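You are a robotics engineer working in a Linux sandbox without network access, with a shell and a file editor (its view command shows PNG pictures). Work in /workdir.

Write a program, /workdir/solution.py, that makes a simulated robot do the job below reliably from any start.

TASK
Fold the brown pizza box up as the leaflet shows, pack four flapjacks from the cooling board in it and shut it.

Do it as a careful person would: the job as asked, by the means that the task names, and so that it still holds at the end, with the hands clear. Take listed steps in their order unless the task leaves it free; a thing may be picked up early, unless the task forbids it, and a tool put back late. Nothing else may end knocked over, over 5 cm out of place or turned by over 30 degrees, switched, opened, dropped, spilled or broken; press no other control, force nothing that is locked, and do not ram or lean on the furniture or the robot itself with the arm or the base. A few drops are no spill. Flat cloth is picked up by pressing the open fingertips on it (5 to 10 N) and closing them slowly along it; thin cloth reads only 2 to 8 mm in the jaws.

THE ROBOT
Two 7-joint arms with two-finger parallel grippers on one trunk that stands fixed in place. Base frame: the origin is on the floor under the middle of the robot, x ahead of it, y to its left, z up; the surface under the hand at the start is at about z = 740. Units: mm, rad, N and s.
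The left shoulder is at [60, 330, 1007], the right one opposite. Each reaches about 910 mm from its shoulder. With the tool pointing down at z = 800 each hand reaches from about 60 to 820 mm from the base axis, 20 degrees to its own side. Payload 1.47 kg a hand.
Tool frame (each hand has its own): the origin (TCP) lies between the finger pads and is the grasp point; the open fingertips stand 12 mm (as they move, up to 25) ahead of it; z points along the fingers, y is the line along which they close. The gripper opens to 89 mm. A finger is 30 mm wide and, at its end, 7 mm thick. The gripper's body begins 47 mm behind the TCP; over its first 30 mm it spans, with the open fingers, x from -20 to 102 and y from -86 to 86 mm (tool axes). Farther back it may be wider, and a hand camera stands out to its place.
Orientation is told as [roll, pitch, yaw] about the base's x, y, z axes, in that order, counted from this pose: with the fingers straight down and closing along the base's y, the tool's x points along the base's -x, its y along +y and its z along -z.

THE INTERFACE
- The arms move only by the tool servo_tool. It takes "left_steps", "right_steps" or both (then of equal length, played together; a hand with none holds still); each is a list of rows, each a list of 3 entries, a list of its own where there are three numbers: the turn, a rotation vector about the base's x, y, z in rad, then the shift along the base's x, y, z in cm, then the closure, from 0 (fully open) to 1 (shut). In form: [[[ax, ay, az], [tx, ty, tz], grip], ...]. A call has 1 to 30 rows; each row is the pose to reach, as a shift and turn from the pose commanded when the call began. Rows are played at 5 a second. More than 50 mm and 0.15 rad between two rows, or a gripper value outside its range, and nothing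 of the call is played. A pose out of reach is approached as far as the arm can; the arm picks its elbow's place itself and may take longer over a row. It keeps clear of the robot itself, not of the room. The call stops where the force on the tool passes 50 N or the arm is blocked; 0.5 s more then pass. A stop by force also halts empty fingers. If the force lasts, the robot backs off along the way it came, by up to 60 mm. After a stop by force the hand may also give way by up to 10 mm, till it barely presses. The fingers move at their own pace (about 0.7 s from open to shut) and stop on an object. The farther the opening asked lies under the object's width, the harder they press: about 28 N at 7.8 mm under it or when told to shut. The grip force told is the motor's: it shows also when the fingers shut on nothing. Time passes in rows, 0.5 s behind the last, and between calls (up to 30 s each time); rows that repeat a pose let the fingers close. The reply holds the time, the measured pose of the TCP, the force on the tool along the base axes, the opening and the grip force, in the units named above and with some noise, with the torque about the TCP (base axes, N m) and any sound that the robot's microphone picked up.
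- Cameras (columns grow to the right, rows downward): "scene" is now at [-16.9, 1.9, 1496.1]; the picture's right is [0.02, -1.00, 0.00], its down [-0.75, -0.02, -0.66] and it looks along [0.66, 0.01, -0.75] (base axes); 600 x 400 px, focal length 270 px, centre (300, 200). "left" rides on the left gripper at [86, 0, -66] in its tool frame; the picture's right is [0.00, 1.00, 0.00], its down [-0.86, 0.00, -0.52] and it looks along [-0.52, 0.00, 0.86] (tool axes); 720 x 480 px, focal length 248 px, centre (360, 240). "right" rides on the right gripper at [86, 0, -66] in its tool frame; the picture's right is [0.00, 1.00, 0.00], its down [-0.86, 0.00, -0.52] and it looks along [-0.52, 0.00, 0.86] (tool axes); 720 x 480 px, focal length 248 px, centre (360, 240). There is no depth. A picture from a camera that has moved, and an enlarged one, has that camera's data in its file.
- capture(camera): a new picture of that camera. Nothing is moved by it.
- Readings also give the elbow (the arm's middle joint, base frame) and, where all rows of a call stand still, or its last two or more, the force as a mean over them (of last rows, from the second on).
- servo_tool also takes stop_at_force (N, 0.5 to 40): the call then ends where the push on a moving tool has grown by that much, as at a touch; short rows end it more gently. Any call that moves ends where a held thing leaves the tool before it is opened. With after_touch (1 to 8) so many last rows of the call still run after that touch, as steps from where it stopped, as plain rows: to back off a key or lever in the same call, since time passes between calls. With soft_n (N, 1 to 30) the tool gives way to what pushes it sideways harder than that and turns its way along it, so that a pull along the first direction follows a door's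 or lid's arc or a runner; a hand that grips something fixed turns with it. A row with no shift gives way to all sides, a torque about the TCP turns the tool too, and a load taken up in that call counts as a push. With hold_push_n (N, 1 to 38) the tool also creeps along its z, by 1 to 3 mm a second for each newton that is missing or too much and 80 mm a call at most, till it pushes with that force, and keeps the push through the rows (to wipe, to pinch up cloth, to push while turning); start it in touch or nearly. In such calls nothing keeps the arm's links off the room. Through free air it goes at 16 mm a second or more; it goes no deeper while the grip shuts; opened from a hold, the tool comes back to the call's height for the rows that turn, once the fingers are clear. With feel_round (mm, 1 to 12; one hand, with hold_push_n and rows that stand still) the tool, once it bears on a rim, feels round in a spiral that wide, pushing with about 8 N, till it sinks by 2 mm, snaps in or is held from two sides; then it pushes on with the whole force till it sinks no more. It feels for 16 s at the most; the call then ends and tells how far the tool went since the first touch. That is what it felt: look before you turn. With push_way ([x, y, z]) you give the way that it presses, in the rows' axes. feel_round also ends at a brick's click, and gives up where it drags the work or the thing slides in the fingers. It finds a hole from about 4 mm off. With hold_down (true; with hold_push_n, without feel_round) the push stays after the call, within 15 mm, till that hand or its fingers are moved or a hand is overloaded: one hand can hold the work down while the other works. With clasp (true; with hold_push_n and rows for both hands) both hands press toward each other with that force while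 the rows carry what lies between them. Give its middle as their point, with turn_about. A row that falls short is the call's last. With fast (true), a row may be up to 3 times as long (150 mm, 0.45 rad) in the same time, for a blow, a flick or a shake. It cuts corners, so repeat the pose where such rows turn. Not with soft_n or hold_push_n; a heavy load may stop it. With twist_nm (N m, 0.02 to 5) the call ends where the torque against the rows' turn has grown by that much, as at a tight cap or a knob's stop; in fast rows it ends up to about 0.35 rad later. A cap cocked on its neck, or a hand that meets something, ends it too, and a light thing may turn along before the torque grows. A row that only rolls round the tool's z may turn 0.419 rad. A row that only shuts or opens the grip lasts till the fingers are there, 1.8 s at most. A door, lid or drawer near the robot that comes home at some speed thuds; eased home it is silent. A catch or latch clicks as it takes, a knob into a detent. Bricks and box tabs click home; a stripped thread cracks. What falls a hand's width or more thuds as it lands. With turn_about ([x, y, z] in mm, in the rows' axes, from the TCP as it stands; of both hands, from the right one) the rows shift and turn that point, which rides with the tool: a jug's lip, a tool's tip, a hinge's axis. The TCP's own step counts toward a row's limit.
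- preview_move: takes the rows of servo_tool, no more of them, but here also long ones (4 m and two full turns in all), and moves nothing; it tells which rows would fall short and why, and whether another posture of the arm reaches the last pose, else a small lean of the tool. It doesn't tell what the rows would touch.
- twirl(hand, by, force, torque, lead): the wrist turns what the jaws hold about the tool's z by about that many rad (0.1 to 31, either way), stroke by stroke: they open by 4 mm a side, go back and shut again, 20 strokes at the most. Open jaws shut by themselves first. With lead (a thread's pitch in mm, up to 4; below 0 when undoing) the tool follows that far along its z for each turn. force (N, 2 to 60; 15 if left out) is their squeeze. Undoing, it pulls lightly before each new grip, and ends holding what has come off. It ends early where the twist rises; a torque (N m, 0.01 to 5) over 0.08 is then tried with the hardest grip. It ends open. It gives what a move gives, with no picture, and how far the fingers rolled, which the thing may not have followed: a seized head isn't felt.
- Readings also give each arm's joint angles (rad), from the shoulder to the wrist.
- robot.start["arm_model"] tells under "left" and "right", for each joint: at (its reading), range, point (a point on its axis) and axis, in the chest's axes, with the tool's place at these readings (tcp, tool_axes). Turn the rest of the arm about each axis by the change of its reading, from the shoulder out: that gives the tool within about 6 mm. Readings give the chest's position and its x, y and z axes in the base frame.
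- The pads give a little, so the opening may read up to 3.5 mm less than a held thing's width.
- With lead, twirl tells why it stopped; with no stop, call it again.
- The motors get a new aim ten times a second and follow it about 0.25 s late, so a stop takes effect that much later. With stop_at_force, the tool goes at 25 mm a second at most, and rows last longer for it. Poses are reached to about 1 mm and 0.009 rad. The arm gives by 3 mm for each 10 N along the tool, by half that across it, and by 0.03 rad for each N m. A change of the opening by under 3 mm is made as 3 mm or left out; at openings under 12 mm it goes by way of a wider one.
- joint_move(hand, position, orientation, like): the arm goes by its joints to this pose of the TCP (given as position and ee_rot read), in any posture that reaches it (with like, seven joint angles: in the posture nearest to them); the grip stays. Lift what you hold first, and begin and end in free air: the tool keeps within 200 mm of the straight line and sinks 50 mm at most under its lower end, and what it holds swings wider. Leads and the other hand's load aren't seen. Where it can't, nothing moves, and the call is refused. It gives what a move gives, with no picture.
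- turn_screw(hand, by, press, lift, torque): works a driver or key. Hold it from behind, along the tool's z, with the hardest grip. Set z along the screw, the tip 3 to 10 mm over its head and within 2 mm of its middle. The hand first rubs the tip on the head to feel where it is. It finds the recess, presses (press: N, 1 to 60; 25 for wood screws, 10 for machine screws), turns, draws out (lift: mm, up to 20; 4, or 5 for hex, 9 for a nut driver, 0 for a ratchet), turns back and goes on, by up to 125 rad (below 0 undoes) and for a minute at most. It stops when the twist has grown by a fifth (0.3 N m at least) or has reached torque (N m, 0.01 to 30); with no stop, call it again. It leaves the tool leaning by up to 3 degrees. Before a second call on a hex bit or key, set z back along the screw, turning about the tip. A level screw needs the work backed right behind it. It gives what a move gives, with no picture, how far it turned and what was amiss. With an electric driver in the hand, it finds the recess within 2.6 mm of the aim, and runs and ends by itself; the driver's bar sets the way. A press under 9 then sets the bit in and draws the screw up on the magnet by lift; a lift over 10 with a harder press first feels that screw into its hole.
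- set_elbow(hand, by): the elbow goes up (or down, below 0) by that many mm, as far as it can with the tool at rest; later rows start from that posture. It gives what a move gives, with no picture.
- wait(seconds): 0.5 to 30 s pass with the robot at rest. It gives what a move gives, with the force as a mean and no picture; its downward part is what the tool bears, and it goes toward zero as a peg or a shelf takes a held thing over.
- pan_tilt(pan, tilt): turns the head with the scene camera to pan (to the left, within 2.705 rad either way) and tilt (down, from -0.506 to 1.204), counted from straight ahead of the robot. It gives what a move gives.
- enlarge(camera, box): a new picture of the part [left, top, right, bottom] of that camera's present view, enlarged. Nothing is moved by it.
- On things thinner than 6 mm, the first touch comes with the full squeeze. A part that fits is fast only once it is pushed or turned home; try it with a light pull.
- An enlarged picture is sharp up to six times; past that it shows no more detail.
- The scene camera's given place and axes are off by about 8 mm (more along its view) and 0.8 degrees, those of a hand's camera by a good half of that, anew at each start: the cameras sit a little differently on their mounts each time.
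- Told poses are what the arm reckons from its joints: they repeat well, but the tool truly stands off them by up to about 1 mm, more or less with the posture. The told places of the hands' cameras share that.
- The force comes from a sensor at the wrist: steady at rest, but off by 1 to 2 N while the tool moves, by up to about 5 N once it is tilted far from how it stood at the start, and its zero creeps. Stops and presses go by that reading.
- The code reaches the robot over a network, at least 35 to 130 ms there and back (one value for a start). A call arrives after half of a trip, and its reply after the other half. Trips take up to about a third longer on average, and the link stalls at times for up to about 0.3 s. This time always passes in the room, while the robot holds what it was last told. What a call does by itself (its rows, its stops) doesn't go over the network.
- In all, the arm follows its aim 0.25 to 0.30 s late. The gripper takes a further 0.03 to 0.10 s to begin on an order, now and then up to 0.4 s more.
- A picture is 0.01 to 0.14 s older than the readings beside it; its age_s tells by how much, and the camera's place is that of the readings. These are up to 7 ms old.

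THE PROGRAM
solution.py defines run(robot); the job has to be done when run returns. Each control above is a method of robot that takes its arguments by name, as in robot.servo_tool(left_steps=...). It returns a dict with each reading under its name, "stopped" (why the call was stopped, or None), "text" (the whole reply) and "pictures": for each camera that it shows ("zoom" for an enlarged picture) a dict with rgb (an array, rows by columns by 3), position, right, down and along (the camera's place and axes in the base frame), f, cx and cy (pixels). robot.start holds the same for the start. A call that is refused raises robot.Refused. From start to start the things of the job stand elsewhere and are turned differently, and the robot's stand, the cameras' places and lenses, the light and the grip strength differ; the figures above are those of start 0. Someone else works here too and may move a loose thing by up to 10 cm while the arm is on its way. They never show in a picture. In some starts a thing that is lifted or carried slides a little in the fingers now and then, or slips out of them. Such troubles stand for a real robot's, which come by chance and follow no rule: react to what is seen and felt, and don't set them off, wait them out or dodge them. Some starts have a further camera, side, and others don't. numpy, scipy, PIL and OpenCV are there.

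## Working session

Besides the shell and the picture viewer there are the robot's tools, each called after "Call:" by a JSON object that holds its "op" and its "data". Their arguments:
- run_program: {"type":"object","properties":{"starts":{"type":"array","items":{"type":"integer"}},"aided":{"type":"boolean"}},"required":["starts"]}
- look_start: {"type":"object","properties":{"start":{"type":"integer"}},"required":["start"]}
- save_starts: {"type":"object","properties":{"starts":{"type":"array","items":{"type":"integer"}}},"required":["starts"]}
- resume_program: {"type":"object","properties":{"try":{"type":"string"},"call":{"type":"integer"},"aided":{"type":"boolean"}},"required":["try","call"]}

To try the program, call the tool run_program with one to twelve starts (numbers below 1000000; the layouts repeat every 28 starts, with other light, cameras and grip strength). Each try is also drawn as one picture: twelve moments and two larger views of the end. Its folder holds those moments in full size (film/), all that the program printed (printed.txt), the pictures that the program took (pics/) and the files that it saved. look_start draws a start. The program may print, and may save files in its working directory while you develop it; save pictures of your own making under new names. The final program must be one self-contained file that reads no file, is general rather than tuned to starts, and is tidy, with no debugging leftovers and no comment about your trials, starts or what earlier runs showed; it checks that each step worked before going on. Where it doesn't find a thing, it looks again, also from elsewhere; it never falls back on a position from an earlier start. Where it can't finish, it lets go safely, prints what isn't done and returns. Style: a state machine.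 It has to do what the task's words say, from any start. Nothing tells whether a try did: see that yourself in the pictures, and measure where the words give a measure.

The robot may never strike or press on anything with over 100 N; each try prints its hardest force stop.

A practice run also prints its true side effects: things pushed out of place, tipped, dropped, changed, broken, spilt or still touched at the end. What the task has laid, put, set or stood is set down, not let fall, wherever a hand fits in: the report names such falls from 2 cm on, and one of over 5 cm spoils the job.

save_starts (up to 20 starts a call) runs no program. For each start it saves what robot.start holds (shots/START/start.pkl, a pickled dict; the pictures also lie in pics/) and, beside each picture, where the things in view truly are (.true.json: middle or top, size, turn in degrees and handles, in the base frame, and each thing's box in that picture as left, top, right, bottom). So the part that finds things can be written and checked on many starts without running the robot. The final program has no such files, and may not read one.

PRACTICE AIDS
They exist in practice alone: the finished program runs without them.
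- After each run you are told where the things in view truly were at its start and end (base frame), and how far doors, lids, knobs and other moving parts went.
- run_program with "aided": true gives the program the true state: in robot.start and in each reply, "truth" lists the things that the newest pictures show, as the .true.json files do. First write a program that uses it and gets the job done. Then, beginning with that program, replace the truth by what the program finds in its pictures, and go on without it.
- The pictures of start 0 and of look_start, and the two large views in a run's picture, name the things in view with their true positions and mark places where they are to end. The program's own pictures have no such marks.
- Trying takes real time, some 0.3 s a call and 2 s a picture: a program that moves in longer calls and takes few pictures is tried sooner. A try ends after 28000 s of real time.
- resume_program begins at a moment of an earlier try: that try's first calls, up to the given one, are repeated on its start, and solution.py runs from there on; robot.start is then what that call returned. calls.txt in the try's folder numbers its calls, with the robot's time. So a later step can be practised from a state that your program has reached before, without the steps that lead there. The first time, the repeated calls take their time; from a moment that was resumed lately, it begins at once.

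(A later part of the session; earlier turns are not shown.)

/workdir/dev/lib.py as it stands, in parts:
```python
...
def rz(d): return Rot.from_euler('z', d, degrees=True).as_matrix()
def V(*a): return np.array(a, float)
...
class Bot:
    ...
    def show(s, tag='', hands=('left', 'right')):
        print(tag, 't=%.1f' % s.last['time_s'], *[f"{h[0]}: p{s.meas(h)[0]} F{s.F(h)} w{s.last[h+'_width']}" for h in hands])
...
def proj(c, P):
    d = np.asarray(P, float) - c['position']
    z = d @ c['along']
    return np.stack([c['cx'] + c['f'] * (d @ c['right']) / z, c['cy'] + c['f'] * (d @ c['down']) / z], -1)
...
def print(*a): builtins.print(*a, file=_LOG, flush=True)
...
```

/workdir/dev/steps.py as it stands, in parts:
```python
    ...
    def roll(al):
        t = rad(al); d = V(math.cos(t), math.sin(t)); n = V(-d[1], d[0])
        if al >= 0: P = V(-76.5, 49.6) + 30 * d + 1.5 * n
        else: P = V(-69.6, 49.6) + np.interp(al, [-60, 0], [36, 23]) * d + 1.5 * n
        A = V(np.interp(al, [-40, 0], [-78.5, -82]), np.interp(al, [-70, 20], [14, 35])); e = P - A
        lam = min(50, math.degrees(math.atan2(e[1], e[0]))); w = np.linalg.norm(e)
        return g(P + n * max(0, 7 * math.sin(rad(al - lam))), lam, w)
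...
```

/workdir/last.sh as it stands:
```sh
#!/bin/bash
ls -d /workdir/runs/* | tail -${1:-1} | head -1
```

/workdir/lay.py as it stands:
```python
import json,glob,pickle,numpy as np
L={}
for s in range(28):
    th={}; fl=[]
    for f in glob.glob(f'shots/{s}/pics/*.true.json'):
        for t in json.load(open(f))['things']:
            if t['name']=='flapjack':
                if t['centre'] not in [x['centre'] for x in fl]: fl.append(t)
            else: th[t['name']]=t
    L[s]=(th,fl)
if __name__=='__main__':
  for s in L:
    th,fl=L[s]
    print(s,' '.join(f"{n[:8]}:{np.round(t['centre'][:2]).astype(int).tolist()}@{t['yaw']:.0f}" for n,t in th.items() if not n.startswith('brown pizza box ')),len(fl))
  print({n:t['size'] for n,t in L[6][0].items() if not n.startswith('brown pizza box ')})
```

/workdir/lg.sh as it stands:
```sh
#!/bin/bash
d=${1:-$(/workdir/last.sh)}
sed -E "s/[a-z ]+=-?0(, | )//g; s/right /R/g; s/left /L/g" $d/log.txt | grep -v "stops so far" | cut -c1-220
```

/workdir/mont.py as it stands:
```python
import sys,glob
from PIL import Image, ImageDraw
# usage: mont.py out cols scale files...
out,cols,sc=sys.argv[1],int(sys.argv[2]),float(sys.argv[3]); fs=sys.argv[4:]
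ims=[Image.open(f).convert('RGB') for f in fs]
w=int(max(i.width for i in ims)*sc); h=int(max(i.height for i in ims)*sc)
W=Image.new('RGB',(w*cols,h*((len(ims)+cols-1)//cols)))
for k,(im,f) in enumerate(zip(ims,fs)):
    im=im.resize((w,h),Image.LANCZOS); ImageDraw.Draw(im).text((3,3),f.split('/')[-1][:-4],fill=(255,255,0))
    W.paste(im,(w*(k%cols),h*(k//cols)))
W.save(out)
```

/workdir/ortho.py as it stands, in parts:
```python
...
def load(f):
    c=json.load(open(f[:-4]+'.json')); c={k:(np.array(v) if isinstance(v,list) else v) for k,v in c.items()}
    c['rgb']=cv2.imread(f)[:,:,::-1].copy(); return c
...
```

Call:
{"op": "resume_program", "data": {"try": "041_start6", "call": 114, "aided": true}}

```text
start 6: the program ran to its end; ended at 233 s after 27 calls; force stops 0; side effects: bake box lid is still touched; picture: runs/059_start6/film.png
truly, at the start (base frame, mm): brown pizza box middle [524.0, -147.0, 741.0], turned -168.0 degrees; flapjack middle [707.0, 121.0, 759.0], turned -85.0 degrees; brown pizza box inside top [524.0, -149.0, 743.0], turned -168.0 degrees; flapjack middle [553.0, 125.0, 759.0], turned -89.0 degrees; flapjack middle [630.0, 147.0, 759.0], turned -95.0 degrees; flapjack middle [784.0, 143.0, 759.0], turned -93.0 degrees; brown pizza box right side middle [421.0, -168.0, 741.0], turned to -0.0 degrees (shut 90.0, open 0.0); brown pizza box right front ear middle [400.0, -68.0, 741.0], turned to -0.0 degrees (shut 90.0, open 0.0); brown pizza box right back ear middle [441.0, -266.0, 741.0], turned to 0.0 degrees (shut 90.0, open 0.0); brown pizza box front wall middle [504.0, -48.0, 741.0], turned to -0.0 degrees (shut 90.0, open 0.0); brown pizza box wall top middle [498.0, -21.0, 741.0], turned to -0.0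 degrees (shut 90.0, open 0.0); brown pizza box back wall middle [544.0, -246.0, 741.0], turned to -0.0 degrees (shut 90.0, open 0.0); brown pizza box inner wall middle [493.0, 5.0, 741.0], turned to 0.0 degrees (shut 90.0, open 0.0); brown pizza box left side middle [628.0, -126.0, 741.0], turned to -0.0 degrees (shut 90.0, open 0.0); brown pizza box left front ear middle [607.0, -25.0, 741.0], turned to -0.0 degrees (shut 90.0, open 0.0); brown pizza box right lid wing middle [471.0, -361.0, 741.0], turned to 0.0 degrees (shut 90.0, open 0.0)
truly, at the end (base frame, mm): brown pizza box middle [521.0, -79.0, 744.0], turned -180.0 degrees; flapjack middle [707.0, 121.0, 759.0], turned -85.0 degrees; brown pizza box inside top [521.0, -81.0, 745.0], turned -180.0 degrees; flapjack middle [553.0, 125.0, 759.0], turned -89.0 degrees; flapjack middle [630.0, 147.0, 759.0], turned -95.0 degrees; flapjack middle [784.0, 143.0, 759.0], turned -93.0 degrees; brown pizza box lid flap middle [522.0, -366.0, 745.0], turned to 0.7 degrees (shut 90.0, open 0.0); brown pizza box lid middle [522.0, -275.0, 743.0], turned to 1.2 degrees (shut 90.0, open 0.0); brown pizza box right lid wing middle [426.0, -279.0, 743.0], turned to 0.0 degrees (shut 90.0, open 0.0); brown pizza box left lid wing middle [617.0, -278.0, 743.0], turned to 0.0 degrees (shut 90.0, open 0.0); brown pizza box wall top middle [520.0, -7.0, 795.0], turned to 84.5 degrees (shut 90.0, open 0.0); brown pizza box inner wall middle [520.0, -10.0, 771.0], turned to 94.6 degrees (shut 90.0, open 0.0); brown pizza box front wall middle [520.0, -3.0, 771.0], turned to 89.4 degrees (shut 90.0, open 0.0); brown pizza box left front ear middle [573.0, -6.0, 771.0], turned to 89.6 degrees (shut 90.0, open 0.0); brown pizza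 box right front ear middle [467.0, -7.0, 771.0], turned to 89.6 degrees (shut 90.0, open 0.0); brown pizza box back wall middle [521.0, -180.0, 742.0], turned to 1.9 degrees (shut 90.0, open 0.0)
truly, parts that move: brown pizza box right side turns from 90 (shut) to 0 (open) degrees: -0 at the start, -0 to 153.7 on the way, 89 at the end; brown pizza box right front ear turns from 90 (shut) to 0 (open) degrees: -0 at the start, -55.5 to 142.7 on the way, 89.6 at the end; brown pizza box right back ear turns from 90 (shut) to 0 (open) degrees: 0 at the start, -55.4 to 145.1 on the way, 81.1 at the end; brown pizza box front wall turns from 90 (shut) to 0 (open) degrees: -0 at the start, -0 to 92.7 on the way, 89.4 at the end; brown pizza box wall top turns from 90 (shut) to 0 (open) degrees: -0 at the start, -0 to 86.9 on the way, 84.5 at the end; brown pizza box back wall turns from 90 (shut) to 0 (open) degrees: -0 at the start, -0.7 to 2.2 on the way, 1.9 at the end; brown pizza box inner wall turns from 90 (shut) to 0 (open) degrees: 0 at the start, 0 to 110 on the way, 94.6 at the end; brown pizza box left side turns from 90 (shut) to 0 (open) degrees: -0 at the start, -0 to 145 on the way, 89 at the end
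```

```bash
cd /workdir && ./lg.sh; d=$(./last.sh); cd $d/pics; python3 ../../../mont.py ../../../pics/m.png 3 0.65 $(ls *zoom.png | tail -12)
```

```text
     wall top=87, inner wall=92, front wall=89, Lfront ear=90, Rfront ear=90, Lside=89, Rside=89, Lback ear=80, Rback ear=81,| [524.0, -133.0, 742.0] -167.0 0
pinch t=198 tip [  0.3 -72.9  29.3] w 9.5 F [0.3 0.2 0.2] other [-0.9  0.2  0.4]
     wall top=87, inner wall=94, front wall=90, Lfront ear=90, Rfront ear=90,Lside=89, Rside=89, Rback ear=81, Lback ear=80 | [520.0, -77.0, 757.0] -180.0 12
     wall top=87, inner wall=94, front wall=90,Lfront ear=90, Rfront ear=90, lid=-1, Lside=89, Rside=89,| [520.0, -77.0, 757.0] -180.0 12
     wall top=87, lid flap=2, inner wall=94, front wall=90, Lfront ear=90, Rfront ear=90, lid=11, Lside=89, Rside=89,| [521.0, -79.0, 743.0] -180.0 1
up t=211 tip [  0.5  73.7 170. ] w 0.0 F [-2.1  0.5  0.5] other [ 0.2 -0.6  0. ]
     wall top=87, lid flap=1, inner wall=94, front wall=90, Lfront ear=90, Rfront ear=90, lid=87, Lside=89, Rside=89,| [521.0, -79.0, 743.0] -180.0 1
     wall top=86, inner wall=94, front wall=90, Lfront ear=90, Rfront ear=90, lid flap=1, Lside=89, Rside=89, Rback ear=81, Lback ear=80 | [521.0, -79.0, 742.0] -180.0 0
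flat t=223 tip [  0.8 260.   10.5] w 0.0 F [-1.4  0.1  0.6] other [0.7 0.4 0.1]
     wall top=86, lid flap=1, inner wall=94, front wall=90, Lfront ear=90, Rfront ear=90, lid=2, Lside=89, Rside=89,| [521.0, -79.0, 742.0] -180.0 0
     wall top=86, inner wall=94, front wall=90, Lfront ear=90, Rfront ear=90, Lside=89, Rside=89, Rback ear=81, Lback ear=80, back wall=2 | [521.0, -79.0, 742.0] -180.0 0
     wall top=86, inner wall=94, lid flap=1, front wall=90, Lfront ear=90, Rfront ear=90, lid=1, Lside=89, Rside=89,| [521.0, -79.0, 742.0] -180.0 0
     wall top=84, inner wall=95, front wall=89, lid flap=1, Rfront ear=90, Lfront ear=90, lid=1, Rside=89, Lside=89,| [521.0, -79.0, 744.0] -180.0 2
     lid flap=1, lid=1,wall top=84, inner wall=95, front wall=89, Lfront ear=90, Rfront ear=90, back wall=2 | [521.0, -79.0, 744.0] -180.0 2
```

```bash
cd /workdir && grep -o " lid=[-0-9]*\|back wall=[-0-9]*\|^[a-z]* t=[0-9]*\||.*" runs/059*/log.txt | tr '\n' ' ' | sed 's/|/\n|/g'; grep -o "brown pizza box lid turns[^;]*" runs/059*/*.txt | head
```

```text
| [524.0, -133.0, 742.0] -167.0 0 pinch t=198 
| [520.0, -77.0, 757.0] -180.0 12  lid=-1 
| [520.0, -77.0, 757.0] -180.0 12  lid=11 
| [521.0, -79.0, 743.0] -180.0 1 up t=211  lid=87 
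| [521.0, -79.0, 743.0] -180.0 1 
| [521.0, -79.0, 742.0] -180.0 0 flat t=223  lid=2 
| [521.0, -79.0, 742.0] -180.0 0 back wall=2 
| [521.0, -79.0, 742.0] -180.0 0  lid=1 
| [521.0, -79.0, 742.0] -180.0 0  lid=1 
| [521.0, -79.0, 744.0] -180.0 2  lid=1 back wall=2 
| [521.0, -79.0, 744.0] -180.0 2 
```

View /workdir/pics/m.png

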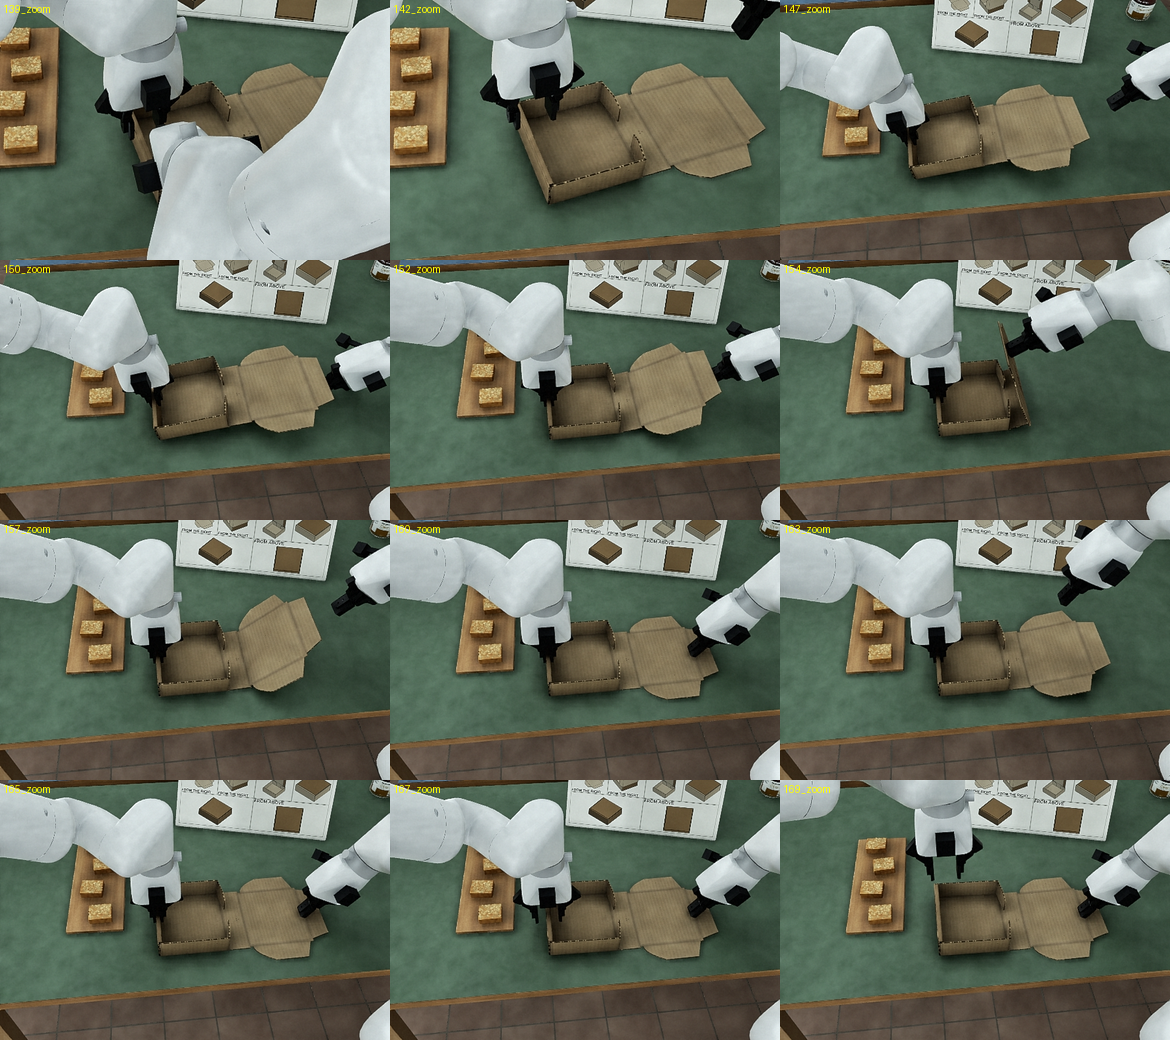

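```bash
cd /workdir
cat > col.py <<'EOF'
from ortho import *
from lay import L
def chroma(rgb):
    f=cv2.GaussianBlur(rgb.astype(np.float32),(0,0),0.8)+4
    return np.stack([np.log(f[...,0]/f[...,1]),np.log(f[...,2]/f[...,1]),f.mean(2)],-1)
import builtins
for s in range(0,28,2):
    th,fl=L[s]; b=th['brown pizza box']; out=[]
    for cam in ('scene','right','left'):
        c=load(f'shots/{s}/pics/000_{cam}.png'); ch=chroma(c['rgb'])
        def at(P):
            u=np.round(proj(c,np.array(P,float))).astype(int).reshape(-1,2); ok=(u[:,0]>0)&(u[:,0]<ch.shape[1])&(u[:,1]>0)&(u[:,1]<ch.shape[0])
            if ok.sum()<len(u)/2: return '-'
            v=ch[u[ok,1],u[ok,0]]; m=np.median(v,0); sd=np.median(abs(v-m),0)*1.48
            return '%.2f,%.2f,%3d(%.2f,%.2f)'%(*m,*sd[:2])
        g=np.random.default_rng(0).uniform(-1,1,(60,3))*V(1,1,0)
        R=rz(b['yaw'])
        card=at(V(*b['centre'])+(g*V(70,70,0))@R.T)
        table=at(V(560,-620,740)+g*40) if cam=='scene' else at(V(*b['centre'])+(g*V(20,20,0)+V(-120,-165,0))@R.T)
        floor=at(V(330,0,0)+g*60)
        f=fl[1]; jack=at(V(*f['centre'])+V(0,0,9)+g*14); board=at((V(*fl[1]['centre'])+V(*fl[2]['centre']))/2*V(1,1,0)+V(0,0,750)+g*6)
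        out.append(f'{cam[0]} card {card} table {table} floor {floor} jack {jack}')
    builtins.print(s,*out[:2],sep='\n   ')
EOF
python3 col.py
```

```text
0
   s card 0.10,-0.29, 98(0.01,0.01) table -0.30,-0.21, 69(0.01,0.01) floor 0.11,-0.15, 53(0.09,0.09) jack 0.06,-0.13,  6(0.15,0.12)
   r card 0.07,-0.26,135(0.01,0.01) table -0.30,-0.17, 91(0.01,0.01) floor 0.14,-0.16, 67(0.03,0.01) jack 0.11,-0.39,156(0.02,0.03)
2
   s card 0.05,-0.18,142(0.00,0.01) table -0.32,-0.10, 92(0.01,0.01) floor -0.16,0.17, 47(0.04,0.03) jack 0.12,-0.32,164(0.01,0.01)
   r card 0.05,-0.14,147(0.01,0.01) table -0.30,-0.06,116(0.01,0.01) floor 0.05,-0.12,154(0.03,0.02) jack 0.09,-0.30,162(0.02,0.06)
4
   s card 0.11,-0.26,117(0.01,0.01) table -0.29,-0.17, 76(0.01,0.01) floor -0.13,0.12, 34(0.06,0.04) jack 0.30,-0.58, 93(0.18,0.26)
   r card 0.08,-0.25,141(0.01,0.01) table -0.28,-0.17, 84(0.02,0.02) floor 0.19,-0.24, 64(0.05,0.04) jack -0.05,-0.08, 12(0.08,0.07)
6
   s card 0.10,-0.28,125(0.01,0.01) table -0.30,-0.22, 70(0.01,0.01) floor 0.11,-0.12, 73(0.05,0.04) jack 0.18,-0.40,120(0.09,0.07)
   r card 0.12,-0.28,142(0.01,0.01) table -0.23,-0.20,107(0.01,0.01) floor 0.17,-0.16, 80(0.02,0.02) jack 0.17,-0.42,169(0.03,0.06)
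8
   s card 0.16,-0.35,132(0.01,0.01) table -0.21,-0.28, 85(0.01,0.02) floor 0.27,-0.35, 40(0.05,0.09) jack 0.22,-0.43,127(0.04,0.08)
   r card 0.08,-0.28,147(0.01,0.01) table -0.26,-0.22, 90(0.03,0.03) floor -0.23,-0.19,127(0.04,0.03) jack 0.12,-0.44,164(0.02,0.03)
10
   s card 0.10,-0.23,122(0.01,0.01) table -0.31,-0.15, 79(0.01,0.01) floor -0.15,0.14, 30(0.02,0.02) jack 0.38,-0.52, 71(0.22,0.20)
   r card 0.11,-0.24,137(0.01,0.01) table -0.24,-0.16, 97(0.01,0.01) floor -0.23,-0.16,101(0.03,0.02) jack 0.15,-0.38,166(0.03,0.07)
12
   s card 0.09,-0.25,132(0.01,0.01) table -0.30,-0.16, 82(0.02,0.01) floor -0.10,0.07, 33(0.16,0.11) jack -0.06,-0.25,109(0.25,0.09)
   r card 0.09,-0.24,163(0.00,0.01) table -0.26,-0.17,116(0.01,0.00) floor -0.24,-0.18,121(0.03,0.02) jack 0.12,-0.37,198(0.02,0.03)
14
   s card 0.10,-0.26,129(0.01,0.01) table -0.25,-0.18,100(0.01,0.01) floor -0.09,0.05, 40(0.04,0.03) jack 0.12,-0.36,167(0.02,0.04)
   r card 0.16,-0.28,159(0.01,0.02) table -0.17,-0.19,130(0.01,0.01) floor -0.18,-0.20,122(0.01,0.01) jack 0.18,-0.39,183(0.04,0.07)
16
   s card 0.10,-0.22,147(0.00,0.01) table -0.27,-0.15,101(0.01,0.01) floor -0.10,0.13, 44(0.04,0.04) jack 0.15,-0.35,169(0.01,0.04)
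   r card 0.08,-0.20,141(0.01,0.01) table -0.25,-0.13,110(0.01,0.01) floor 0.19,-0.18, 67(0.02,0.01) jack 0.13,-0.29,141(0.06,0.06)
18
   s card 0.05,-0.17,164(0.00,0.01) table -0.30,-0.11,119(0.01,0.01) floor -0.17,0.14, 52(0.03,0.03) jack 0.15,-0.32,143(0.09,0.09)
   r card 0.06,-0.18,179(0.00,0.01) table -0.26,-0.12,104(0.01,0.01) floor 0.15,-0.16, 68(0.02,0.02) jack 0.10,-0.30,187(0.02,0.04)
20
   s card 0.02,-0.17,137(0.00,0.02) table -0.35,-0.08,104(0.01,0.01) floor -0.20,0.20, 41(0.02,0.02) jack 0.06,-0.28,171(0.03,0.04)
   r card 0.09,-0.20,168(0.00,0.01) table -0.25,-0.13,114(0.00,0.01) floor 0.18,-0.15, 91(0.01,0.01) jack 0.12,-0.31,196(0.02,0.04)
22
   s card 0.09,-0.30,133(0.01,0.01) table 0.09,-0.29,118(0.02,0.02) floor -0.12,0.02, 33(0.04,0.05) jack 0.28,-0.50,120(0.12,0.11)
   r card 0.09,-0.31,147(0.01,0.01) table -0.26,-0.22,106(0.01,0.01) floor -0.23,-0.22,109(0.03,0.02) jack 0.14,-0.45,181(0.03,0.03)
24
   s card 0.05,-0.17,131(0.00,0.01) table -0.33,-0.08, 81(0.01,0.01) floor -0.18,0.20, 39(0.05,0.04) jack 0.13,-0.33,152(0.04,0.05)
   r card 0.08,-0.18,148(0.01,0.01) table -0.27,-0.09,110(0.01,0.01) floor 0.19,-0.11, 60(0.02,0.02) jack 0.14,-0.33,176(0.04,0.06)
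26
   s card 0.12,-0.25,123(0.00,0.01) table -0.28,-0.17, 78(0.01,0.01) floor 0.17,-0.15, 81(0.03,0.02) jack 0.19,-0.38,119(0.02,0.03)
   r card 0.08,-0.25,128(0.01,0.01) table -0.28,-0.15, 99(0.01,0.01) floor -0.28,-0.17, 99(0.02,0.01) jack 0.13,-0.41,155(0.03,0.04)
```

```bash
mkdir -p /workdir/src && cd /workdir && cat > src/a_geom.py <<'EOF'
"""Fold a flat pizza box up, pack four flapjacks in it and shut it.

Lengths are in mm, forces in N and angles in degrees unless a name says otherwise.
The box frame has its origin on the table under the middle of the base and y toward the lid.
The box is worked on with its lid to the robot's right, so that its +x side is the near one.
"""
import itertools
import math
from collections import namedtuple

import cv2
import numpy as np
from scipy.optimize import least_squares
from scipy.spatial.transform import Rotation

TABLE = 740.0
UP = np.array([0.0, 0.0, 1.0])


class Trouble(Exception):
    """A step did not go as it should."""


# ---------------------------------------------------------------- geometry

def vec(*values):
    return np.array(values, float)


def sin(angle):
    return math.sin(math.radians(angle))


def cos(angle):
    return math.cos(math.radians(angle))


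def heading(direction):
    return math.degrees(math.atan2(direction[1], direction[0]))


def wrap(angle, period=360):
    return (angle + period / 2) % period - period / 2


def from_rotvec(rotvec):
    return Rotation.from_rotvec(rotvec).as_matrix()


def to_rotvec(matrix):
    return Rotation.from_matrix(matrix).as_rotvec()


def about(axis, angle):
    return from_rotvec(np.asarray(axis, float) * math.radians(angle))


# ---------------------------------------------------------------- the things

CARD = 3.0
SIDES = {'near': 1, 'far': -1}
FLAPJACK = vec(52, 42, 18)
BOARD_HEIGHT = 10.0

Panel = namedtuple('Panel', 'parent crease out length outline')


def strip(half_a, y_a, half_b, y_b):
    return [(-half_a, y_a), (half_a, y_a), (half_b, y_b), (-half_b, y_b)]


def blank_panels():
    """The panels of the flat blank, parents first: a point of each crease and the way out from it."""
    panels = {
        'base': (None, (0, 0), (0, 0), 0, strip(81.5, -76.5, 81.5, 76.5)),
        'front wall': ('base', (0, -76.5), (0, -1), 48.1, strip(82, -76.5, 82, -124.6)),
        'wall top': ('front wall', (0, -124.6), (0, -1), 6.9, strip(79, -124.6, 79, -131.5)),
        'inner wall': ('wall top', (0, -131.5), (0, -1), 46, strip(79, -131.5, 76, -177.5)),
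        'back wall': ('base', (0, 76.5), (0, 1), 48.1, strip(82, 76.5, 82, 124.6)),
        'lid': ('back wall', (0, 124.6), (0, 1), 143.1, strip(77.3, 124.6, 77.3, 267.7)),
        'flap': ('lid', (0, 267.7), (0, 1), 39.8, strip(72, 267.7, 60.7, 307.5)),
    }
    for name, s in SIDES.items():
        def mirrored(*points):
            return [(s * x, y) for x, y in points]
        side = f'{name} side'
        panels[side] = ('base', (s * 81.5, 0), (s, 0), 48.5,
                        mirrored((81.5, -73.3), (130, -73.3), (130, 73.3), (81.5, 73.3)))
        panels[f'{name} front ear'] = (side, (0, -73.3), (0, -1), 60.2, mirrored(
            (84.5, -73.3), (127.7, -73.3), (127.7, -113.5), (117.7, -133.5), (84.5, -133.5)))
        panels[f'{name} back ear'] = (side, (0, 73.3), (0, 1), 55.4, mirrored(
            (84.5, 73.3), (127.7, 73.3), (127.7, 108.7), (117.7, 128.7), (84.5, 128.7)))
        panels[f'{name} wing'] = ('lid', (s * 77.3, 0), (s, 0), 39.7,
                                  mirrored((77.3, 131), (117, 175), (117, 246), (77.3, 261)))
        panels[f'{name} tab'] = ('inner wall', (0, -177.5), (0, -1), 3,
                                 mirrored((28, -177.5), (61, -177.5), (59, -180.5), (30, -180.5)))
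    return {name: Panel(parent, vec(*crease, CARD / 2), vec(*out, 0), length, vec(*outline))
            for name, (parent, crease, out, length, outline) in panels.items()}


PANELS = blank_panels()


def prism(outline, height):
    return np.array([(x, y, z) for z in (0, height) for x, y in outline])


class Thing:
    """Something made of convex pieces that stands at x, y and yaw; `values` holds all that can vary."""

    def __init__(self, **values):
        self.values = values

    def changed(self, **values):
        return type(self)(**{**self.values, **values})

    def __getitem__(self, name):
        return self.values.get(name, 0.0)

    @property
    def axes(self):
        return about(UP, self['yaw'])

    def world(self, points):
        return np.asarray(points, float) @ self.axes.T + vec(self['x'], self['y'], TABLE + self['z'])

    def local(self, points):
        return (np.asarray(points, float) - self.world(vec(0, 0, 0))) @ self.axes


class Box(Thing):
    """The box; each panel's name gives the angle of its crease, 0 when flat."""

    def pieces(self):
        frames, pieces = {None: (self.axes, self.world(vec(0, 0, 0)))}, {}
        for name, panel in PANELS.items():
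            axes, origin = frames[panel.parent]
            if self[name]:
                fold = about(np.cross(panel.out, UP), self[name])
                axes, origin = axes @ fold, origin + axes @ (panel.crease - fold @ panel.crease)
            frames[name] = axes, origin
            pieces[name] = prism(panel.outline, CARD) @ axes.T + origin
        return pieces


class Flapjack(Thing):
    def pieces(self):
        x, y = FLAPJACK[:2] / 2
        return {'flapjack': self.world(prism(strip(x, -y, x, y), FLAPJACK[2]))}


EOF
cat > src/b_vision.py <<'EOF'
# ---------------------------------------------------------------- vision

CARD_FROM_TABLE = vec(0.37, -0.07)      # step in (log red/green, log blue/green)
MAP_STEP = 3.0
MAP_ORIGIN = vec(180, -750)
MAP_SHAPE = (300, 480)


def map_points(height):
    """The world points of the overhead map's cells at this height over the table."""
    cells = np.stack(np.meshgrid(*map(np.arange, MAP_SHAPE), indexing='ij'), -1)
    return np.dstack([MAP_ORIGIN + cells * MAP_STEP, np.full(MAP_SHAPE, TABLE + height)])


def map_cells(points):
    return (np.asarray(points)[..., :2] - MAP_ORIGIN) / MAP_STEP


def sample(image, pixels):
    """The image's values at these (column, row) places, 0 outside it."""
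    grid = (np.asarray(pixels).reshape(-1, pixels.shape[-2], 2) - 0.5).astype(np.float32)
    values = cv2.remap(image, grid[..., 0], grid[..., 1], cv2.INTER_LINEAR)
    return values.reshape(pixels.shape[:-1] + image.shape[2:])


def fill_hulls(shape, outlines):
    mask = np.zeros(shape, np.uint8)
    for outline in outlines:
        hull = cv2.convexHull(np.clip(outline, -5000, 5000).astype(np.float32))
        cv2.fillConvexPoly(mask, np.round(hull * 16).astype(np.int32), 1, shift=4)
    return mask


class Camera:
    """What is learnt about one camera: how it sits on its mount and how it shows table and card."""

    def __init__(self, turn_doubt, shift_doubt):
        self.mount = np.zeros(6)
        self.doubt = np.repeat([turn_doubt, shift_doubt], 3)
        self.table = self.card = None

    def learn_colours(self, chroma, bright):
        a, b = chroma[::3, ::3].transpose(2, 0, 1)
        lit = bright[::3, ::3] > 35
        green = lit & (a < -0.13) & (a > -0.5) & (b < -0.02) & (b > -0.4)
        if green.sum() > 1500:
            self.table = np.median(chroma[::3, ::3][green], 0)
        if self.table is None:
            raise Trouble('the table is not in view')
        guess = self.table + CARD_FROM_TABLE
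        brown = lit & (np.hypot(a - guess[0], b - guess[1]) < 0.07)
        if brown.sum() > 500:
            self.card = np.median(chroma[::3, ::3][brown], 0)
        elif self.card is None:
            self.card = guess


class View:
    """A picture. `brown` runs from 0 on the table to 1 on card; `plain` marks pixels that are either."""

    def __init__(self, camera, picture):
        self.camera = camera
        self.position = vec(*picture['position'])
        self.axes = np.array([picture[k] for k in ('right', 'down', 'along')], float)
        self.f, self.middle = picture['f'], vec(picture['cx'], picture['cy'])
        rgb = cv2.GaussianBlur(np.asarray(picture['rgb'], np.float32), (0, 0), 0.7) + 4
        self.shape = rgb.shape[:2]
        self.bright = rgb.mean(2)
        self.chroma = np.log(rgb[..., ::2] / rgb[..., 1:2])
        camera.learn_colours(self.chroma, self.bright)
        span = camera.card - camera.table
        self.brown = ((self.chroma[..., 0] - camera.table[0]) / span[0]).astype(np.float32)
        self.blue = (self.chroma[..., 1] - camera.table[1] - self.brown * span[1]).astype(np.float32)
        self.plain = ((abs(self.blue) < 0.08) & (self.bright > 22)).astype(np.float32)
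        self.evidence = self.plain * np.clip(4 * self.brown - 2, -1, 1)

    def frame(self, mount=None):
        """The camera's true place and its axes as rows."""
        mount = self.camera.mount if mount is None else mount
        return self.position + mount[3:] @ self.axes, from_rotvec(np.radians(mount[:3])) @ self.axes

    def project(self, points, mount=None):
        place, axes = self.frame(mount)
        local = (np.asarray(points) - place) @ axes.T
        return self.middle + self.f * local[..., :2] / np.maximum(local[..., 2:], 10)

    def scale(self, point):
        """Pixels to the millimetre at this point."""
        place, axes = self.frame()
        return self.f / max((point - place) @ axes[2], 50)

    def overhead(self, image, height=CARD / 2):
        return sample(image, self.project(map_points(height)))

    def shadow(self, thing):
        """The part of the overhead map that the thing hides from this camera."""
        place = self.frame()[0]
        outlines = [place + (p - place) * ((TABLE + CARD / 2 - place[2]) / (p[:, 2:] - place[2]))
                    for p in thing.pieces().values()]
        return fill_hulls(MAP_SHAPE, [map_cells(p)[:, ::-1] for p in outlines])

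    def silhouette(self, thing):
        return fill_hulls(self.shape, [self.project(p) - 0.5 for p in thing.pieces().values()])


def search(view, box, yaws):
    """Where on the table the box's outline suits the view best, and how well (1 at most)."""
    evidence = view.overhead(view.evidence)
    margin = 130
    padded = cv2.copyMakeBorder(evidence, *[margin] * 4, cv2.BORDER_CONSTANT, value=0)
    best = -math.inf, box
    for yaw in yaws:
        trial = box.changed(x=620.0, y=-100.0, yaw=float(yaw))
        inside = view.shadow(trial)
        around = cv2.dilate(inside, np.ones((11, 11), np.uint8))
        column, row, width, height = cv2.boundingRect(around)
        template = (2.0 * inside - around).astype(np.float32)[row:row + height, column:column + width]
        _, score, _, at = cv2.minMaxLoc(cv2.matchTemplate(padded, template, cv2.TM_CCORR))
        score /= around.sum()
        if score > best[0]:
            best = score, trial.changed(x=trial['x'] + (at[1] - margin - row) * MAP_STEP,
                                        y=trial['y'] + (at[0] - margin - column) * MAP_STEP)
    return best[1], best[0]


class Outline:
    """Points on a thing's outline in a view, each with the card-to-table edge found within reach of it."""

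    def __init__(self, view, thing, reach):
        self.view = view
        corners = np.vstack(list(thing.pieces().values()))
        self.scale = view.scale(corners.mean(0))
        ends, shares, normals = self.spread(thing)
        self.ends, self.shares, self.normals = ends, shares, normals
        pixels = view.project(self.points(corners))
        gap = max(2.5, 1.5 * self.scale)
        mask = view.silhouette(thing).astype(np.float32)
        free = sum(sample(mask, pixels + k * gap * normals) for k in (0.7, 1.2, 1.8)) < 0.3
        offsets = np.arange(-math.ceil(reach * self.scale + gap), math.ceil(reach * self.scale + gap) + 1)
        across = pixels[:, None] + offsets[:, None] * normals[:, None]
        brown, plain = sample(view.brown, across), sample(view.plain, across) > 0.9
        k, middle = int(round(gap)), len(offsets) // 2
        here, beyond = brown[:, k:-k - 1], brown[:, k + 1:-k]
        edge = ((here >= 0.5) & (beyond < 0.5) & (brown[:, :-2 * k - 1] > 0.8) & (brown[:, 2 * k + 1:] < 0.2)
                & plain[:, :-2 * k - 1] & plain[:, 2 * k + 1:])
        where = offsets[k:-k - 1] + (here - 0.5) / np.maximum(here - beyond, 1e-3)
        where = np.where(edge, where, np.inf)
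        offset = where[np.arange(len(where)), np.argmin(abs(where), 1)]
        found = free & np.isfinite(offset)
        self.seen = int((free & plain[:, middle - k] & plain[:, middle + k]).sum())
        self.matched = int((found & (abs(offset) < 1 + self.scale)).sum())
        self.ends, self.shares, self.normals = ends[found], shares[found], normals[found]
        self.targets = pixels[found] + offset[found, None] * normals[found]

    def spread(self, thing):
        """Points along every piece's hull, as pairs of corners with a share, and their outward normals."""
        ends, shares, normals, first = [], [], [], 0
        for piece in thing.pieces().values():
            pixels = self.view.project(piece)
            hull = cv2.convexHull(pixels.astype(np.float32), returnPoints=False)[:, 0]
            for a, b in zip(hull, np.roll(hull, -1)):
                along, length = pixels[b] - pixels[a], np.linalg.norm(piece[b] - piece[a])
                if length < 12 or np.linalg.norm(along) < 6:
                    continue
                normal = vec(along[1], -along[0]) / np.linalg.norm(along)
                normal *= np.sign(normal @ (pixels[a] - pixels.mean(0)))
                for share in np.linspace(4, length - 4, int(length / 4)) / length:
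                    ends.append((first + a, first + b))
                    shares.append(share)
                    normals.append(normal)
            first += len(piece)
        return np.array(ends), np.array(shares)[:, None], np.array(normals)

    def points(self, corners):
        return corners[self.ends[:, 0]] * (1 - self.shares) + corners[self.ends[:, 1]] * self.shares

    def misses(self, corners, mount=None):
        """How far each point lies from its edge, in mm."""
        pixels = self.view.project(self.points(corners), mount)
        return ((pixels - self.targets) * self.normals).sum(1) / self.scale


def fit(views, box, folds=(), cameras=(), reaches=(14, 6, 3)):
    """Fit the box's place, the named folds and the mounts of these cameras to the outlines in the views.

    Returns the box and the outlines that it then has.
    """
    names = ['x', 'y', 'yaw', *folds]
    for reach in reaches:
        outlines = [Outline(view, box, reach) for view in views]
        start = vec(*[box[name] for name in names])

        def unpack(numbers):
            mounts = dict(zip(cameras, numbers[len(names):].reshape(-1, 6)))
            return box.changed(**dict(zip(names, numbers))), mounts

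        def misses(numbers):
            trial, mounts = unpack(numbers)
            corners = np.vstack(list(trial.pieces().values()))
            return np.concatenate([outline.misses(corners, mounts.get(outline.view.camera)) for outline in outlines]
                                  + [(numbers[:len(names)] - start) / 15]
                                  + [mount / camera.doubt for camera, mount in mounts.items()])

        result = least_squares(misses, np.concatenate([start, *[camera.mount for camera in cameras]]),
                               loss='cauchy', f_scale=reach / 5, x_scale='jac', max_nfev=15)
        box, mounts = unpack(result.x)
        for camera, mount in mounts.items():
            camera.mount = mount
    return box, [Outline(view, box, reaches[-1]) for view in views]


def agree(outlines):
    """Whether the model lies on the edges that the views show."""
    matched, seen = sum(o.matched for o in outlines), sum(o.seen for o in outlines)
    return matched >= 50 and matched >= 0.55 * seen


class Room:
    """The table's near edge and how far each place on the table is from everything but the box."""

    def __init__(self, view, box):
        evidence = view.overhead(view.evidence, 0)
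        green = cv2.morphologyEx((evidence < -0.5).astype(np.uint8), cv2.MORPH_OPEN, np.ones((3, 3), np.uint8))
        hidden = cv2.dilate(view.shadow(box), np.ones((5, 5), np.uint8))
        nearest = [np.argmax(column) for column in green.T if column.sum() > 40]
        if len(nearest) < 60:
            raise Trouble("the table's edge is not in view")
        row = int(np.percentile(nearest, 30))
        self.edge = MAP_ORIGIN[0] + (row - 0.5) * MAP_STEP
        taken = (1 - (green | hidden)).astype(np.uint8)
        taken[:row + 4] = 0
        taken = cv2.morphologyEx(taken, cv2.MORPH_OPEN, np.ones((4, 4), np.uint8))
        self.distance = cv2.distanceTransform(1 - taken, cv2.DIST_L2, 5) * MAP_STEP
        self.distance -= cv2.distanceTransform(taken, cv2.DIST_L2, 5) * MAP_STEP

    def clearance(self, points):
        cells = np.clip(np.round(map_cells(points)).astype(int), 0, np.array(MAP_SHAPE) - 1)
        return self.distance[cells[..., 0], cells[..., 1]]


EOF
cat > t_search.py <<'EOF'
exec(open('src/a_geom.py').read()); exec(open('src/b_vision.py').read())
import pickle,time
from lay import L
for s in range(28):
    d=pickle.load(open(f'shots/{s}/start.pkl','rb')); t=L[s][0]['brown pizza box']; t0=time.time()
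    out=[]
    for cam in ('scene','right'):
        v=View(Camera(0.8,8),d['pictures'][cam])
        b,sc=search(v,Box(),range(0,360,4))
        b,o=fit([v],b)
        out.append('%s sc %.2f err %5.1f %5.1f %5.1f m %d/%d'%(cam,sc,b['x']-t['centre'][0],b['y']-t['centre'][1],wrap(b['yaw']-t['yaw']),o[0].matched,o[0].seen))
        if cam=='scene': out.append('edge %.0f'%Room(v,b).edge)
    print(s,*out,'%.1fs'%(time.time()-t0))
EOF
python3 t_search.py
```

```text
0 scene sc 0.84 err   0.4 -20.3   0.6 m 196/285 edge 362 right sc 0.91 err  -4.6   4.5   0.4 m 226/332 0.9sTraceback (most recent call last):
  File "/workdir/t_search.py", line 8, in <module>
    v=View(Camera(0.8,8),d['pictures'][cam])
  File "<string>", line 70, in __init__
  File "<string>", line 49, in learn_colours
Trouble: the table is not in view
```

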